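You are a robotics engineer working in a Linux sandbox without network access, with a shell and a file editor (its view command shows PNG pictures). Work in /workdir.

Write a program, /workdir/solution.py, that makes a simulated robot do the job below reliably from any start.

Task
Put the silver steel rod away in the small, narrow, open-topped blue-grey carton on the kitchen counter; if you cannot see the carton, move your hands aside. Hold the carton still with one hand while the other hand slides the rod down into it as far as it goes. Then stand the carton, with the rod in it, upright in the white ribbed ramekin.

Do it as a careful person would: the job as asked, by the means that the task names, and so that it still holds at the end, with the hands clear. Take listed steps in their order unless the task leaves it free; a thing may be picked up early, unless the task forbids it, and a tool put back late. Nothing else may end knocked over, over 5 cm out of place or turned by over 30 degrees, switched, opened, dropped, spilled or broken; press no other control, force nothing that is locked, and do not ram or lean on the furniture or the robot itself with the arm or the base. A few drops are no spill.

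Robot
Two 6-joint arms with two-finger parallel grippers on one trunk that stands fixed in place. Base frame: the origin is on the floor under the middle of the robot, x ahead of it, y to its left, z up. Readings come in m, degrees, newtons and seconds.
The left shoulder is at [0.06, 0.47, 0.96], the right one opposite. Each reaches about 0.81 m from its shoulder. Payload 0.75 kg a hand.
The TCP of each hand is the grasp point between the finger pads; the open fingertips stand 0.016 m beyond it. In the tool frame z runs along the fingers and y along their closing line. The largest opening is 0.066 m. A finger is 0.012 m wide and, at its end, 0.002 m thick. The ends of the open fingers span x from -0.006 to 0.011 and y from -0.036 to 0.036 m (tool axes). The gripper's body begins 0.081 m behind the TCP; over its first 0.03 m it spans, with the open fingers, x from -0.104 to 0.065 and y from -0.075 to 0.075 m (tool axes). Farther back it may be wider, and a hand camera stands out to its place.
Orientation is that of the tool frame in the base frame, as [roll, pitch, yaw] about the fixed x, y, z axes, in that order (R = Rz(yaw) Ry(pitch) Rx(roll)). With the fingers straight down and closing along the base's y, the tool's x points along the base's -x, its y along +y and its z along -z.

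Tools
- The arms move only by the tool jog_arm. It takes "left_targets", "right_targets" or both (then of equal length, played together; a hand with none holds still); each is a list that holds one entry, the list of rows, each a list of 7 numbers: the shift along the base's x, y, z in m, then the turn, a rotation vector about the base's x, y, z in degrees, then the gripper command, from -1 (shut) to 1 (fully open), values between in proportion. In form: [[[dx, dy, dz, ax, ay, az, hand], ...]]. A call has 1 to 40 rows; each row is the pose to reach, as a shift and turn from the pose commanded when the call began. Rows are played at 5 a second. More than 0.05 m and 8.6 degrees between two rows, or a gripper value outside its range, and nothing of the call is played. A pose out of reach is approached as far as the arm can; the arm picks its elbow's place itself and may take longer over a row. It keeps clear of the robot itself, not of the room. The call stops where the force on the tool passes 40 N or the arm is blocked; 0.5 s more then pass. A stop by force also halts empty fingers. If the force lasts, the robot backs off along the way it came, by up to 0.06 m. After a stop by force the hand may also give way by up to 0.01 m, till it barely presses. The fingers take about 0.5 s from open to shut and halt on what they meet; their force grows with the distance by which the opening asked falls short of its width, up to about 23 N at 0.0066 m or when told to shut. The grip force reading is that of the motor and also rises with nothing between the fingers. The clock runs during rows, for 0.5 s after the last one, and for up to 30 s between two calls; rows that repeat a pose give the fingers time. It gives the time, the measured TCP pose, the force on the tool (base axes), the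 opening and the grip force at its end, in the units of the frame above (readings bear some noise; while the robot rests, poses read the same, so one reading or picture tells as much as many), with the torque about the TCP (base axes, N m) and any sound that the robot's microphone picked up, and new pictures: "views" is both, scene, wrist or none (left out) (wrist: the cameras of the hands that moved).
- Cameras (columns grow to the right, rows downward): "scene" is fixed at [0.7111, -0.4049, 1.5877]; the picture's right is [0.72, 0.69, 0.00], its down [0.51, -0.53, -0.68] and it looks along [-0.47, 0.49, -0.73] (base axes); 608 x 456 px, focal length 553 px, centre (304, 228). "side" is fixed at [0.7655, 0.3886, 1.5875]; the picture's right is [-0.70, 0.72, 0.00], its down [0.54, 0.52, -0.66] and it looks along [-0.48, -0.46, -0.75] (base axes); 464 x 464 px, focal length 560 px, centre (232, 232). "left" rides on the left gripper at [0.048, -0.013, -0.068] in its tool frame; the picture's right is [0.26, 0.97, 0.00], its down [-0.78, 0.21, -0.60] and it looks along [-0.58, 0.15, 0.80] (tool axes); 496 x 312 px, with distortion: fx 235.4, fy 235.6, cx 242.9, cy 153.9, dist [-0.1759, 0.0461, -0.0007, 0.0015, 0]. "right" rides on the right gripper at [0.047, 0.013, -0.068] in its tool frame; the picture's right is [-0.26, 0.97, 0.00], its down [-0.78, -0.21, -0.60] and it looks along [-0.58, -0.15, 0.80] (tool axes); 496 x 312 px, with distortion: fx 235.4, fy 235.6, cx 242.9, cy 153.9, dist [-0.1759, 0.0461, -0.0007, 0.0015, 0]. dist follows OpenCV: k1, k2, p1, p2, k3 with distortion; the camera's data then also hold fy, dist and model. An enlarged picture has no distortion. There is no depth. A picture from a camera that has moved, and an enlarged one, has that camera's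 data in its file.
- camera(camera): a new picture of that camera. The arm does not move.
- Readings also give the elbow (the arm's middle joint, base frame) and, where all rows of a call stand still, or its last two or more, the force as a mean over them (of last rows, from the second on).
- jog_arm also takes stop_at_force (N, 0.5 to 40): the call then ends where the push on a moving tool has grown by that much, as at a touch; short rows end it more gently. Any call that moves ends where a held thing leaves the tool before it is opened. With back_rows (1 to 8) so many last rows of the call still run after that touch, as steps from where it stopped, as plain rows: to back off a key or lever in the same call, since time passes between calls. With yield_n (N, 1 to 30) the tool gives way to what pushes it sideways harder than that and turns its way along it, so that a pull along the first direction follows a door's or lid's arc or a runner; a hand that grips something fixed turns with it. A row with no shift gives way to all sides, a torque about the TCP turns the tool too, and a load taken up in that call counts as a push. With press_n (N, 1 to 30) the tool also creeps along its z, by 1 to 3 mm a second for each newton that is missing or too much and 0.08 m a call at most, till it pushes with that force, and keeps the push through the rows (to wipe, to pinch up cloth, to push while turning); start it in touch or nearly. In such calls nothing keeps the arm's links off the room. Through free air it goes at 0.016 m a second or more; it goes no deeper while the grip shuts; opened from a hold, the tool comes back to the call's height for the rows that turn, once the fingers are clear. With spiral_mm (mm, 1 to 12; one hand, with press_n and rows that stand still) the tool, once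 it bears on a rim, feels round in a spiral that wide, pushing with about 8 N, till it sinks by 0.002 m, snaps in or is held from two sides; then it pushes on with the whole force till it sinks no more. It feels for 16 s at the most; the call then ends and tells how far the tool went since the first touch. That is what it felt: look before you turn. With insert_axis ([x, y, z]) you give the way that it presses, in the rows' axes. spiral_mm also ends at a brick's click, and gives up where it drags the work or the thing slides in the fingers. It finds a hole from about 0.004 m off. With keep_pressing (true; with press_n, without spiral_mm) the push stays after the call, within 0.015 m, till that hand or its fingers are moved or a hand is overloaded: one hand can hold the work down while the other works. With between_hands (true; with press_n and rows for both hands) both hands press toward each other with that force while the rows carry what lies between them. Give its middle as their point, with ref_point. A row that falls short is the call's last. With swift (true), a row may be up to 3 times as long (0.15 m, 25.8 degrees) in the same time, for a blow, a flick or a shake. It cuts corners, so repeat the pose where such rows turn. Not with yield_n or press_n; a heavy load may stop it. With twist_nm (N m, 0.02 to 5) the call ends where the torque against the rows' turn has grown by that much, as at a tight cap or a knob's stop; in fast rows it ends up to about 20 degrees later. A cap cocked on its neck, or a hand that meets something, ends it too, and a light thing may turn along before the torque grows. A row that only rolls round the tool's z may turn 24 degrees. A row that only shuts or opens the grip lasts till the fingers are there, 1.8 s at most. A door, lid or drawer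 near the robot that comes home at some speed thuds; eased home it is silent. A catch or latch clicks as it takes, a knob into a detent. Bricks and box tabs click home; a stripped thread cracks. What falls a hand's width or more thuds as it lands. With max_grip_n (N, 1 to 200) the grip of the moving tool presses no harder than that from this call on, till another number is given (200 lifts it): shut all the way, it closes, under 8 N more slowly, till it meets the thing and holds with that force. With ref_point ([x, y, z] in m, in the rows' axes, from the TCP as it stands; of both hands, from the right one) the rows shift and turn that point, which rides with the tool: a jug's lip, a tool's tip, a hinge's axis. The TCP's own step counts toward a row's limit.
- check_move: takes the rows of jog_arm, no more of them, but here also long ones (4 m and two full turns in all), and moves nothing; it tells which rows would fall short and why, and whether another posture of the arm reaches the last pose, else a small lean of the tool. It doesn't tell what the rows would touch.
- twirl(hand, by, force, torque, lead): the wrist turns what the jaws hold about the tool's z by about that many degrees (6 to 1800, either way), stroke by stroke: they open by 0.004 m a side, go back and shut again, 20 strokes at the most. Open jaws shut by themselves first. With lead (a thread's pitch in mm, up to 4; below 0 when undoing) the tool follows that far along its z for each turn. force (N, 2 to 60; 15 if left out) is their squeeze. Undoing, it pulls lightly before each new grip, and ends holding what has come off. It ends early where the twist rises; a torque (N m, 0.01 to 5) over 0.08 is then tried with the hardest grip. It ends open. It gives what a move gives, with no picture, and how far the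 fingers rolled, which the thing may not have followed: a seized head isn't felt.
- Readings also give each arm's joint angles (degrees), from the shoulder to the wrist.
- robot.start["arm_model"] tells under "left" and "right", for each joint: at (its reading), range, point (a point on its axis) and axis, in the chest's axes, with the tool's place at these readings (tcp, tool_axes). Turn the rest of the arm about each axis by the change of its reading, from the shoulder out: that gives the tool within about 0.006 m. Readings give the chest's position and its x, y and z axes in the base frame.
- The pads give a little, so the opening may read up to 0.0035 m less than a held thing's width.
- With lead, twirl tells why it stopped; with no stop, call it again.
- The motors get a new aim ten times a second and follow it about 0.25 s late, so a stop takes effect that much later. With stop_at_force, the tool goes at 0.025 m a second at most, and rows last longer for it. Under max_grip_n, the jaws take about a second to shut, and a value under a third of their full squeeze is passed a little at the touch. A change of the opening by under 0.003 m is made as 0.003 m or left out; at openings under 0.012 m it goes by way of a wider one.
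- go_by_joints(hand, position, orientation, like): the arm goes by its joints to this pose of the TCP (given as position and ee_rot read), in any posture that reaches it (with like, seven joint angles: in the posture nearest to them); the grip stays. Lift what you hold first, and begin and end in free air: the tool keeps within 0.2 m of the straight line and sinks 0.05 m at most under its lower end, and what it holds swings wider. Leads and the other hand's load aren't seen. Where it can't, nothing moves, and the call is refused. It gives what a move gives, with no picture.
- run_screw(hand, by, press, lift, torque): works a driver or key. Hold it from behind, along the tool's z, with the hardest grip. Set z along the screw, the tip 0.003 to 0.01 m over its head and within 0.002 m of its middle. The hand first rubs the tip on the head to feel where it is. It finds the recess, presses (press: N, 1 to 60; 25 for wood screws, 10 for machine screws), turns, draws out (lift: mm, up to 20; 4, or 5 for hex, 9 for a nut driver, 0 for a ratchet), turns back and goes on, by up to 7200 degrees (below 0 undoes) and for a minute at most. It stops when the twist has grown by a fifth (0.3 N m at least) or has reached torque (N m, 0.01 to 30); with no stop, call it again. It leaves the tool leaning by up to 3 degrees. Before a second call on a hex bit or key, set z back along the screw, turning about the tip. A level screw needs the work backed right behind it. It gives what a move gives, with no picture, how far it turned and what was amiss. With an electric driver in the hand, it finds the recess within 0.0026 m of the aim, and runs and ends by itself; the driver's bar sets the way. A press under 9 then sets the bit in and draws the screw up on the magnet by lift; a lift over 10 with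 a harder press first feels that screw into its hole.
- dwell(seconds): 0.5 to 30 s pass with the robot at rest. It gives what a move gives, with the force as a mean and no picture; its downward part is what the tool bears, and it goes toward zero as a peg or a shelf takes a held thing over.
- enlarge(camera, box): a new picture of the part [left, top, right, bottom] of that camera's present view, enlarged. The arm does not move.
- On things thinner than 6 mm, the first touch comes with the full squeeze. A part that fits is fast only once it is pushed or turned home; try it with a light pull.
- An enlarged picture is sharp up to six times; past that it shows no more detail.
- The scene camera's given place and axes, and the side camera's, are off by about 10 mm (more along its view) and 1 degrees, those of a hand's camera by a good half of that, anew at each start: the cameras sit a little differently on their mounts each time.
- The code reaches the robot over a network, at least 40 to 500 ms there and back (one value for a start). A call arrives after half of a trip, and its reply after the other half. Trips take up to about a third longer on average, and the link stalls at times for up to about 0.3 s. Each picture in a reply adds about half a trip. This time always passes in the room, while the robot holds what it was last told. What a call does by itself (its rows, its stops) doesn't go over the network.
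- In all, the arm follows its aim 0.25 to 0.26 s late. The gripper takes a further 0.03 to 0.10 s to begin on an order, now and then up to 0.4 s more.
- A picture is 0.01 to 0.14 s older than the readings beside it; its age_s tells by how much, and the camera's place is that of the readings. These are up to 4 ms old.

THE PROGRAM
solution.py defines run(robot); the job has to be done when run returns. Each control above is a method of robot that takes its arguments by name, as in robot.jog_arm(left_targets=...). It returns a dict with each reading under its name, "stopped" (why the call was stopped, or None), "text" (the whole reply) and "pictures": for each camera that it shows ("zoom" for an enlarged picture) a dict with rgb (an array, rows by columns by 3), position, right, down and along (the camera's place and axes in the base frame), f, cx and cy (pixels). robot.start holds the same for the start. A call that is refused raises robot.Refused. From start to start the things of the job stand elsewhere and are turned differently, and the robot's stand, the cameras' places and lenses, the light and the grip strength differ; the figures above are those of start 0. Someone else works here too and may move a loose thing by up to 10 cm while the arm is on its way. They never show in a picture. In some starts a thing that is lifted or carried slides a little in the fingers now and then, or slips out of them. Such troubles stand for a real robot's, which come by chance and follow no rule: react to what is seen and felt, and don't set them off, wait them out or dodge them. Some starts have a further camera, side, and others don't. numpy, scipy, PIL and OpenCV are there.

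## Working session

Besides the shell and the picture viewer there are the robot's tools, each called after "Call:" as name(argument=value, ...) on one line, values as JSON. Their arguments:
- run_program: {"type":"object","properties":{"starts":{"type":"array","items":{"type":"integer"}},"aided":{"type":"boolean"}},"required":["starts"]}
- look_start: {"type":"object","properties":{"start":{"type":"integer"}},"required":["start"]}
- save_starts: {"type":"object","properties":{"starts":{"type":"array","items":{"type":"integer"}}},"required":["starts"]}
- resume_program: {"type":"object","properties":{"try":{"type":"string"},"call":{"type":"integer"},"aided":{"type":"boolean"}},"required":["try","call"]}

Start 0 reads:
time_s: 0.0
left_position: [0.3021, 0.1846, 1.1117]
left_ee_rot: [179.6, -0.3, 179.9]
left_ft_force: [-0.3, 1.1, 0.2]
left_ft_torque: [-0.01, 0.02, 0.0]
left_gripper_width: 0.066
left_gripper_force: 0.1
left_joint angles: [49.7, 4.2, 0.0, 74.9, 0.0, 101.4, 49.6]
left_elbow: [0.1131, 0.408, 1.255]
right_position: [0.2765, -0.0898, 1.1105]
right_ee_rot: [-179.3, -0.3, 180.0]
right_ft_force: [-0.1, 0.1, -0.1]
right_ft_torque: [0.01, 0.04, 0.0]
right_gripper_width: 0.066
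right_gripper_force: 0.0
right_joint angles: [60.4, 18.7, 0.0, 54.8, 0.0, 107.2, 60.3]
right_elbow: [0.135, -0.3372, 1.225]
chest position: [0.0001, 0.0001, 0.9601]
chest axes: [[1.0, -0.0002, 0.0], [0.0002, 1.0, 0.0], [0.0, 0.0, 1.0]]
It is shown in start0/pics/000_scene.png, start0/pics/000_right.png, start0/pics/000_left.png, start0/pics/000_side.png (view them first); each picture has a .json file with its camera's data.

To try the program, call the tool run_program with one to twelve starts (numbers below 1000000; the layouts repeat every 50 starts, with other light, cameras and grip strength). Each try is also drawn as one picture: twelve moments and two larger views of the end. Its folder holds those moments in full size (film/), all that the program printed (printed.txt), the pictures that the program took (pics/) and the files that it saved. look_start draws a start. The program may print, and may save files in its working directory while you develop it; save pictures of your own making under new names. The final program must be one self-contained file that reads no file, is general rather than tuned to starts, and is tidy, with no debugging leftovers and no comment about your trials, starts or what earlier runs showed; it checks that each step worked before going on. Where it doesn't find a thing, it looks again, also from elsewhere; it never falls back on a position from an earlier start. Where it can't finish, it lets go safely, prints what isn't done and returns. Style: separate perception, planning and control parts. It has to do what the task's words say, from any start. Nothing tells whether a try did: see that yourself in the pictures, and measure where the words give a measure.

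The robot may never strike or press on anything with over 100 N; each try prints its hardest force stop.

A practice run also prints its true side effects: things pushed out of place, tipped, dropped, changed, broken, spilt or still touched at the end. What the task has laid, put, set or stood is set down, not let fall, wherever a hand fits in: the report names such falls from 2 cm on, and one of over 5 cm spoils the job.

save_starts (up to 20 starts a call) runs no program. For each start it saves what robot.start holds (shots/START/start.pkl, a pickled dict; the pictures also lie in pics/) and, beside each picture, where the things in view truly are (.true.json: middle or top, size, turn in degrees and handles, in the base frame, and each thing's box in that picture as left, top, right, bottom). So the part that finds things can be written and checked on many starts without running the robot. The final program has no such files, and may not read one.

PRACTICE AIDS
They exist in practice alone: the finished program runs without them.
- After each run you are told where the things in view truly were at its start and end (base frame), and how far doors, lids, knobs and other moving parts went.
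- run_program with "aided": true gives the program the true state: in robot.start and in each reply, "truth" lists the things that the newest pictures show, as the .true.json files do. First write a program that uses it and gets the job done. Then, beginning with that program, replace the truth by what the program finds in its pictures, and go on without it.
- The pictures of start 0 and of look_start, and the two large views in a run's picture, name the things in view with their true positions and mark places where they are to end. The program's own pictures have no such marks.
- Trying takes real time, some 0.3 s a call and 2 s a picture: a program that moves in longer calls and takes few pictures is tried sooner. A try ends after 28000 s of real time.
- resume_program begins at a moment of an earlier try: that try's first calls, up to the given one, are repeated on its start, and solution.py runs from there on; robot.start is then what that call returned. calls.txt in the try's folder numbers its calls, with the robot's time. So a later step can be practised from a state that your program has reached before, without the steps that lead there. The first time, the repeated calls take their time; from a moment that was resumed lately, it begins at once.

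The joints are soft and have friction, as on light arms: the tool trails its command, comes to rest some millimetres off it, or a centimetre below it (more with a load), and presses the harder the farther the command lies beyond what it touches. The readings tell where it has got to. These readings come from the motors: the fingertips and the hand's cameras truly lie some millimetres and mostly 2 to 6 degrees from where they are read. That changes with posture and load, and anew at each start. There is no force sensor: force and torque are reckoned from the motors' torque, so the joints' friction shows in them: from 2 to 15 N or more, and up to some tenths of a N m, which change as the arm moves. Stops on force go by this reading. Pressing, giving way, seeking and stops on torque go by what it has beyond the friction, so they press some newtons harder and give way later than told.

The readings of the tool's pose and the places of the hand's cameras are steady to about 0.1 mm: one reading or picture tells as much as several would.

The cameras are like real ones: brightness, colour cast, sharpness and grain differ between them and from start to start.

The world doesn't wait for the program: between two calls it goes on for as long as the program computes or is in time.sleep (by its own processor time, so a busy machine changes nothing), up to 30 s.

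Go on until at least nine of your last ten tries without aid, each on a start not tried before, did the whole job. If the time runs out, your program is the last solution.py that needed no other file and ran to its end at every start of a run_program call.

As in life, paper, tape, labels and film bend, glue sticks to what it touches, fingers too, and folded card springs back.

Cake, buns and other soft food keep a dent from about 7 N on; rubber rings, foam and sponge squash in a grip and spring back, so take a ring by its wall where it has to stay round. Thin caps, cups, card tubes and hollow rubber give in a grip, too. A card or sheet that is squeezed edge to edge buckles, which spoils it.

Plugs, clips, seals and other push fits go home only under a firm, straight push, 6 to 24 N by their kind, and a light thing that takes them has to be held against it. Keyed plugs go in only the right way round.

```bash
cd /workdir; ls -laR . | head -50; cat start0/pics/*.json; nproc; free -g; python3 -c "import numpy, scipy, cv2, PIL, sys; print(sys.version, numpy.__version__, scipy.__version__, cv2.__version__)"
```

```text
.:
total 16
drwxr-xr-x  4 agent agent 4096 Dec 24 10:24 .
drwxr-xr-x 22 root  root  4096 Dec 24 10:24 ..
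drwxr-xr-x  2 agent agent 4096 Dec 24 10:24 pics
drwxr-xr-x  3 agent agent 4096 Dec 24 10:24 start0

./pics:
total 8
drwxr-xr-x 2 agent agent 4096 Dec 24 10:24 .
drwxr-xr-x 4 agent agent 4096 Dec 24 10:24 ..

./start0:
total 12
drwxr-xr-x 3 agent agent 4096 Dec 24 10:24 .
drwxr-xr-x 4 agent agent 4096 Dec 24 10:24 ..
drwxr-xr-x 2 agent agent 4096 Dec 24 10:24 pics

./start0/pics:
total 1500
drwxr-xr-x 2 agent agent   4096 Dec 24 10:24 .
drwxr-xr-x 3 agent agent   4096 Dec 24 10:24 ..
-rw-r--r-- 1 agent agent    275 Jan  1  1970 000_left.json
-rw-r--r-- 1 agent agent 267624 Jan  1  1970 000_left.png
-rw-r--r-- 1 agent agent    279 Jan  1  1970 000_right.json
-rw-r--r-- 1 agent agent 271684 Jan  1  1970 000_right.png
-rw-r--r-- 1 agent agent    196 Jan  1  1970 000_scene.json
-rw-r--r-- 1 agent agent 574932 Jan  1  1970 000_scene.png
-rw-r--r-- 1 agent agent    198 Jan  1  1970 000_side.json
-rw-r--r-- 1 agent agent 388099 Jan  1  1970 000_side.png
{"position": [0.2541, 0.1706, 1.1793], "right": [-0.2552, 0.9669, 0.0085], "down": [0.7798, 0.2007, 0.593], "along": [0.5717, 0.158, -0.8051], "f": 235.4, "cx": 242.9, "cy": 153.9, "fy": 235.6, "dist": [-0.1759, 0.0461, -0.0007, 0.0015, 0], "model": "radial", "age_s": 0.027}{"position": [0.2294, -0.076, 1.1783], "right": [0.2552, 0.9668, -0.0133], "down": [0.7802, -0.1978, 0.5936], "along": [0.5712, -0.1619, -0.8046], "f": 235.4, "cx": 242.9, "cy": 153.9, "fy": 235.6, "dist": [-0.1759, 0.0461, -0.0007, 0.0015, 0], "model": "radial", "age_s": 0.034}{"position": [0.7111, -0.4049, 1.5877], "right": [0.7222, 0.6917, 0.0], "down": [0.5081, -0.5305, -0.6785], "along": [-0.4693, 0.49, -0.7346], "f": 553.2, "cx": 304.0, "cy": 228.0, "age_s": 0.107}{"position": [0.7655, 0.3886, 1.5875], "right": [-0.6962, 0.7178, 0.0], "down": [0.5363, 0.5202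, -0.6646], "along": [-0.4771, -0.4627, -0.7472], "f": 559.9, "cx": 232.0, "cy": 232.0, "age_s": 0.083}2
               total        used        free      shared  buff/cache   available
Mem:               3           0           3           0           0           3
Swap:              0           0           0
3.13.15 (main, Aug  5 2026, 12:25:43) [GCC 15.3.0] 2.3.5 1.16.1 4.12.0
```

View /workdir/start0/pics/000_scene.png

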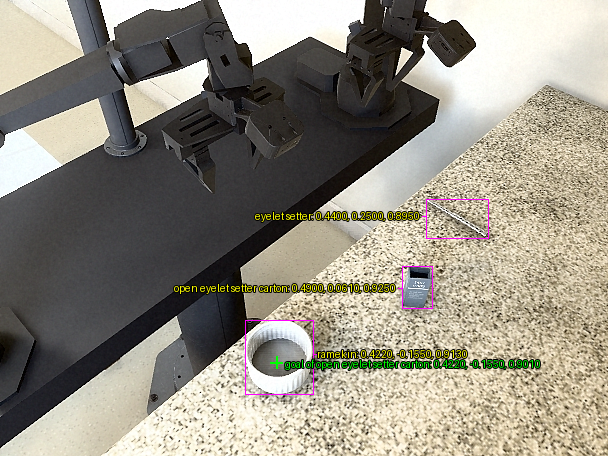

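View /workdir/start0/pics/000_side.png

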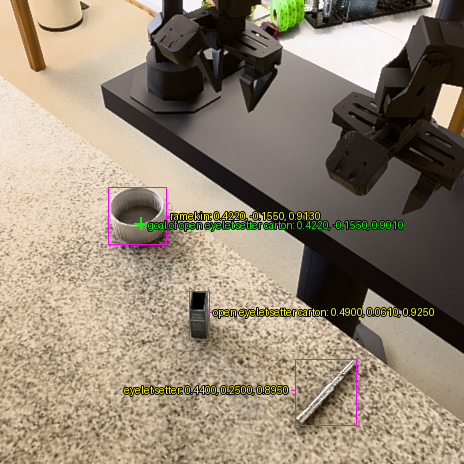

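View /workdir/start0/pics/000_left.png

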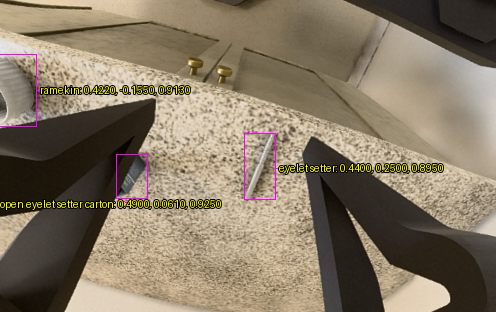

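View /workdir/start0/pics/000_right.png

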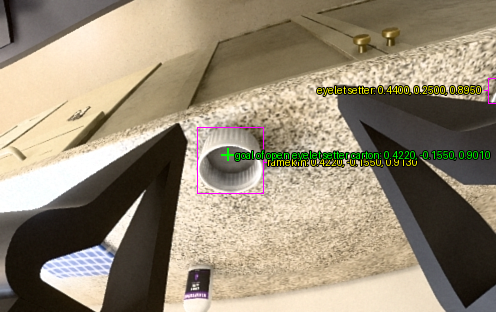

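Call:
save_starts(starts=[0,1,2,3,4,5,6,7,8,9,10,11,12,13,14,15,16,17,18,19])

```text
shots/0: start.pkl, pics/000_scene.true.json, pics/000_right.true.json, pics/000_left.true.json, pics/000_side.true.json
shots/1: start.pkl, pics/000_scene.true.json, pics/000_right.true.json, pics/000_left.true.json, pics/000_side.true.json
shots/2: start.pkl, pics/000_scene.true.json, pics/000_right.true.json, pics/000_left.true.json, pics/000_side.true.json
shots/3: start.pkl, pics/000_scene.true.json, pics/000_right.true.json, pics/000_left.true.json, pics/000_side.true.json
shots/4: start.pkl, pics/000_scene.true.json, pics/000_right.true.json, pics/000_left.true.json, pics/000_side.true.json
shots/5: start.pkl, pics/000_scene.true.json, pics/000_right.true.json, pics/000_left.true.json, pics/000_side.true.json
shots/6: start.pkl, pics/000_scene.true.json, pics/000_right.true.json, pics/000_left.true.json, pics/000_side.true.json
shots/7: start.pkl, pics/000_scene.true.json, pics/000_right.true.json, pics/000_left.true.json, pics/000_side.true.json
shots/8: start.pkl, pics/000_scene.true.json, pics/000_right.true.json, pics/000_left.true.json, pics/000_side.true.json
shots/9: start.pkl, pics/000_scene.true.json, pics/000_right.true.json, pics/000_left.true.json, pics/000_side.true.json
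shots/10: start.pkl, pics/000_scene.true.json, pics/000_right.true.json, pics/000_left.true.json, pics/000_side.true.json
shots/11: start.pkl, pics/000_scene.true.json, pics/000_right.true.json, pics/000_left.true.json, pics/000_side.true.json
shots/12: start.pkl, pics/000_scene.true.json, pics/000_right.true.json, pics/000_left.true.json, pics/000_side.true.json
shots/13: start.pkl, pics/000_scene.true.json, pics/000_right.true.json, pics/000_left.true.json, pics/000_side.true.json
shots/14: start.pkl, pics/000_scene.true.json, pics/000_right.true.json, pics/000_left.true.json, pics/000_side.true.json
shots/15: start.pkl, pics/000_scene.true.json, pics/000_right.true.json, pics/000_left.true.json, pics/000_side.true.json
shots/16: start.pkl, pics/000_scene.true.json, pics/000_right.true.json, pics/000_left.true.json, pics/000_side.true.json
shots/17: start.pkl, pics/000_scene.true.json, pics/000_right.true.json, pics/000_left.true.json, pics/000_side.true.json
shots/18: start.pkl, pics/000_scene.true.json, pics/000_right.true.json, pics/000_left.true.json, pics/000_side.true.json
shots/19: start.pkl, pics/000_scene.true.json, pics/000_right.true.json, pics/000_left.true.json, pics/000_side.true.json
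```

```bash
cd /workdir; ls shots/0 shots/0/pics; cat shots/0/pics/000_scene.true.json; echo; python3 -c "
import pickle
d=pickle.load(open('shots/0/start.pkl','rb'))
for k,v in d.items():
    if k=='pictures':
        for c,p in v.items():
            print(c,{a:(b if a!='rgb' else b.shape) for a,b in p.items()})
    else: print(k,':',v)
"
```

```text
shots/0:
pics
start.pkl

shots/0/pics:
000_left.json
000_left.png
000_left.true.json
000_right.json
000_right.png
000_right.true.json
000_scene.json
000_scene.png
000_scene.true.json
000_side.json
000_side.png
000_side.true.json
{"time_s": 0.0, "things": [{"name": "eyelet setter", "centre": [0.44, 0.25, 0.895], "size": [0.011, 0.011, 0.12], "yaw": -90.0, "tilt": 90, "foot_top_z": [0.89, 0.901], "box": [426, 199, 488, 238]}, {"name": "open eyelet setter carton", "centre": [0.49, 0.061, 0.925], "size": [0.032, 0.022, 0.07], "yaw": -141.0, "tilt": 0, "foot_top_z": [0.89, 0.96], "box": [402, 266, 432, 308]}, {"name": "eyelet setters carton", "top": [0.49, 0.061, 0.894], "size": [0.026, 0.016], "yaw": -141.0}, {"name": "ramekin", "centre": [0.422, -0.155, 0.913], "size": [0.09, 0.088, 0.046], "yaw": 138.0, "tilt": 0, "foot_top_z": [0.89, 0.936], "box": [245, 320, 313, 394]}]}
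stopped : None
text : time_s: 0.0
left_position: [0.3021, 0.1846, 1.1117]
left_ee_rot: [179.6, -0.3, 179.9]
left_ft_force: [-0.3, 1.1, 0.2]
left_ft_torque: [-0.01, 0.02, 0.0]
left_gripper_width: 0.066
left_gripper_force: 0.1
left_joint angles: [49.7, 4.2, 0.0, 74.9, 0.0, 101.4, 49.6]
left_elbow: [0.1131, 0.408, 1.255]
right_position: [0.2765, -0.0898, 1.1105]
right_ee_rot: [-179.3, -0.3, 180.0]
right_ft_force: [-0.1, 0.1, -0.1]
right_ft_torque: [0.01, 0.04, 0.0]
right_gripper_width: 0.066
right_gripper_force: 0.0
right_joint angles: [60.4, 18.7, 0.0, 54.8, 0.0, 107.2, 60.3]
right_elbow: [0.135, -0.3372, 1.225]
chest position: [0.0001, 0.0001, 0.9601]
chest axes: [[1.0, -0.0002, 0.0], [0.0002, 1.0, 0.0], [0.0, 0.0, 1.0]]
time_s : 0.0
left_position : [0.3021, 0.1846, 1.1117]
left_ee_rot : [179.6, -0.3, 179.9]
left_ft_force : [-0.3, 1.1, 0.2]
left_ft_torque : [-0.01, 0.02, 0.0]
left_gripper_width : 0.066
left_gripper_force : 0.1
left_joint angles : [49.7, 4.2, 0.0, 74.9, 0.0, 101.4, 49.6]
left_elbow : [0.1131, 0.408, 1.255]
right_position : [0.2765, -0.0898, 1.1105]
right_ee_rot : [-179.3, -0.3, 180.0]
right_ft_force : [-0.1, 0.1, -0.1]
right_ft_torque : [0.01, 0.04, 0.0]
right_gripper_width : 0.066
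right_gripper_force : 0.0
right_joint angles : [60.4, 18.7, 0.0, 54.8, 0.0, 107.2, 60.3]
right_elbow : [0.135, -0.3372, 1.225]
chest position : [0.0001, 0.0001, 0.9601]
chest axes : [[1.0, -0.0002, 0.0], [0.0002, 1.0, 0.0], [0.0, 0.0, 1.0]]
scene {'position': array([ 0.7111, -0.4049,  1.5877]), 'right': array([0.7222, 0.6917, 0.    ]), 'down': array([ 0.5081, -0.5305, -0.6785]), 'along': array([-0.4693,  0.49  , -0.7346]), 'f': 553.2, 'cx': 304.0, 'cy': 228.0, 'age_s': 0.107, 'rgb': (456, 608, 3)}
right {'position': array([ 0.2294, -0.076 ,  1.1783]), 'right': array([ 0.2552,  0.9668, -0.0133]), 'down': array([ 0.7802, -0.1978,  0.5936]), 'along': array([ 0.5712, -0.1619, -0.8046]), 'f': 235.4, 'cx': 242.9, 'cy': 153.9, 'fy': 235.6, 'dist': array([-0.1759,  0.0461, -0.0007,  0.0015,  0.    ]), 'model': 'radial', 'age_s': 0.034, 'rgb': (312, 496, 3)}
left {'position': array([0.2541, 0.1706, 1.1793]), 'right': array([-0.2552,  0.9669,  0.0085]), 'down': array([0.7798, 0.2007, 0.593 ]), 'along': array([ 0.5717,  0.158 , -0.8051]), 'f': 235.4, 'cx': 242.9, 'cy': 153.9, 'fy': 235.6, 'dist': array([-0.1759,  0.0461, -0.0007,  0.0015,  0.    ]), 'model': 'radial', 'age_s': 0.027, 'rgb': (312, 496, 3)}
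side {'position': array([0.7655, 0.3886, 1.5875]), 'right': array([-0.6962,  0.7178,  0.    ]), 'down': array([ 0.5363,  0.5202, -0.6646]), 'along': array([-0.4771, -0.4627, -0.7472]), 'f': 559.9, 'cx': 232.0, 'cy': 232.0, 'age_s': 0.083, 'rgb': (464, 464, 3)}
arm_model : {'left': {'at': [49.68, 4.22, 0.0, 74.89, 0.0, 101.45, 49.57], 'range': [[-175.0, 175.0], [-104.0, 70.0], [0.0, 0.0], [2.0, 178.0], [-175.0, 175.0], [-105.0, 126.0], [-175.0, 175.0]], 'point': [[0.06, 0.47, -0.048], [0.06, 0.47, 0.0], [0.06, 0.47, 0.0], [0.1127, 0.4079, 0.2948], [0.2398, 0.2581, 0.3326], [0.3033, 0.1833, 0.3515], [0.3026, 0.184, 0.2467]], 'axis': [[0.0, 0.0, -1.0], [0.7625, 0.647, 0.0], [0.0, 0.0, 0.0], [0.7625, 0.647, 0.0], [-0.6354, 0.7488, -0.1889], [0.7625, 0.647, 0.0], [0.0064, -0.0074, 1.0]], 'slides': [False, False, False, False, False, False, False], 'tcp': [0.3021, 0.1847, 0.1517], 'tool_axes': [[-1.0, 0.0011, 0.0056], [0.0011, 1.0, 0.0074], [-0.0056, 0.0074, -1.0]]}, 'right': {'at': [60.37, 18.68, 0.0, 54.84, 0.0, 107.24, 60.31], 'range': [[-175.0, 175.0], [-104.0, 70.0], [0.0, 0.0], [2.0, 178.0], [-175.0, 175.0], [-105.0, 126.0], [-175.0, 175.0]], 'point': [[0.06, -0.47, -0.0481], [0.06, -0.47, 0.0], [0.06, -0.47, 0.0], [0.1354, -0.3374, 0.2651], [0.2302, -0.1707, 0.3219], [0.2776, -0.0874, 0.3502], [0.277, -0.0886, 0.2455]], 'axis': [[0.0, 0.0, 1.0], [-0.8692, 0.4944, 0.0], [0.0, 0.0, 0.0], [-0.8692, 0.4944, 0.0], [0.4741, 0.8335, 0.2837], [-0.8692, 0.4945, -0.0001], [-0.0065, -0.0116, -0.9999]], 'slides': [False, False, False, False, False, False, False], 'tcp': [0.2764, -0.0897, 0.1505], 'tool_axes': [[-1.0, -0.0002, 0.0057], [-0.0003, 0.9999, -0.0116], [-0.0057, -0.0116, -0.9999]]}}
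```

Call:
save_starts(starts=[20,21,22,23,24,25,26,27,28,29,30,31,32,33,34,35,36,37,38,39])

```text
shots/20: start.pkl, pics/000_scene.true.json, pics/000_right.true.json, pics/000_left.true.json, pics/000_side.true.json
shots/21: start.pkl, pics/000_scene.true.json, pics/000_right.true.json, pics/000_left.true.json, pics/000_side.true.json
shots/22: start.pkl, pics/000_scene.true.json, pics/000_right.true.json, pics/000_left.true.json, pics/000_side.true.json
shots/23: start.pkl, pics/000_scene.true.json, pics/000_right.true.json, pics/000_left.true.json, pics/000_side.true.json
shots/24: start.pkl, pics/000_scene.true.json, pics/000_right.true.json, pics/000_left.true.json, pics/000_side.true.json
shots/25: start.pkl, pics/000_scene.true.json, pics/000_right.true.json, pics/000_left.true.json, pics/000_side.true.json
shots/26: start.pkl, pics/000_scene.true.json, pics/000_right.true.json, pics/000_left.true.json, pics/000_side.true.json
shots/27: start.pkl, pics/000_scene.true.json, pics/000_right.true.json, pics/000_left.true.json, pics/000_side.true.json
shots/28: start.pkl, pics/000_scene.true.json, pics/000_right.true.json, pics/000_left.true.json, pics/000_side.true.json
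shots/29: start.pkl, pics/000_scene.true.json, pics/000_right.true.json, pics/000_left.true.json, pics/000_side.true.json
shots/30: start.pkl, pics/000_scene.true.json, pics/000_right.true.json, pics/000_left.true.json, pics/000_side.true.json
shots/31: start.pkl, pics/000_scene.true.json, pics/000_right.true.json, pics/000_left.true.json, pics/000_side.true.json
shots/32: start.pkl, pics/000_scene.true.json, pics/000_right.true.json, pics/000_left.true.json, pics/000_side.true.json
shots/33: start.pkl, pics/000_scene.true.json, pics/000_right.true.json, pics/000_left.true.json, pics/000_side.true.json
shots/34: start.pkl, pics/000_scene.true.json, pics/000_right.true.json, pics/000_left.true.json, pics/000_side.true.json
shots/35: start.pkl, pics/000_scene.true.json, pics/000_right.true.json, pics/000_left.true.json, pics/000_side.true.json
shots/36: start.pkl, pics/000_scene.true.json, pics/000_right.true.json, pics/000_left.true.json, pics/000_side.true.json
shots/37: start.pkl, pics/000_scene.true.json, pics/000_right.true.json, pics/000_left.true.json, pics/000_side.true.json
shots/38: start.pkl, pics/000_scene.true.json, pics/000_right.true.json, pics/000_left.true.json, pics/000_side.true.json
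shots/39: start.pkl, pics/000_scene.true.json, pics/000_right.true.json, pics/000_left.true.json, pics/000_side.true.json
```

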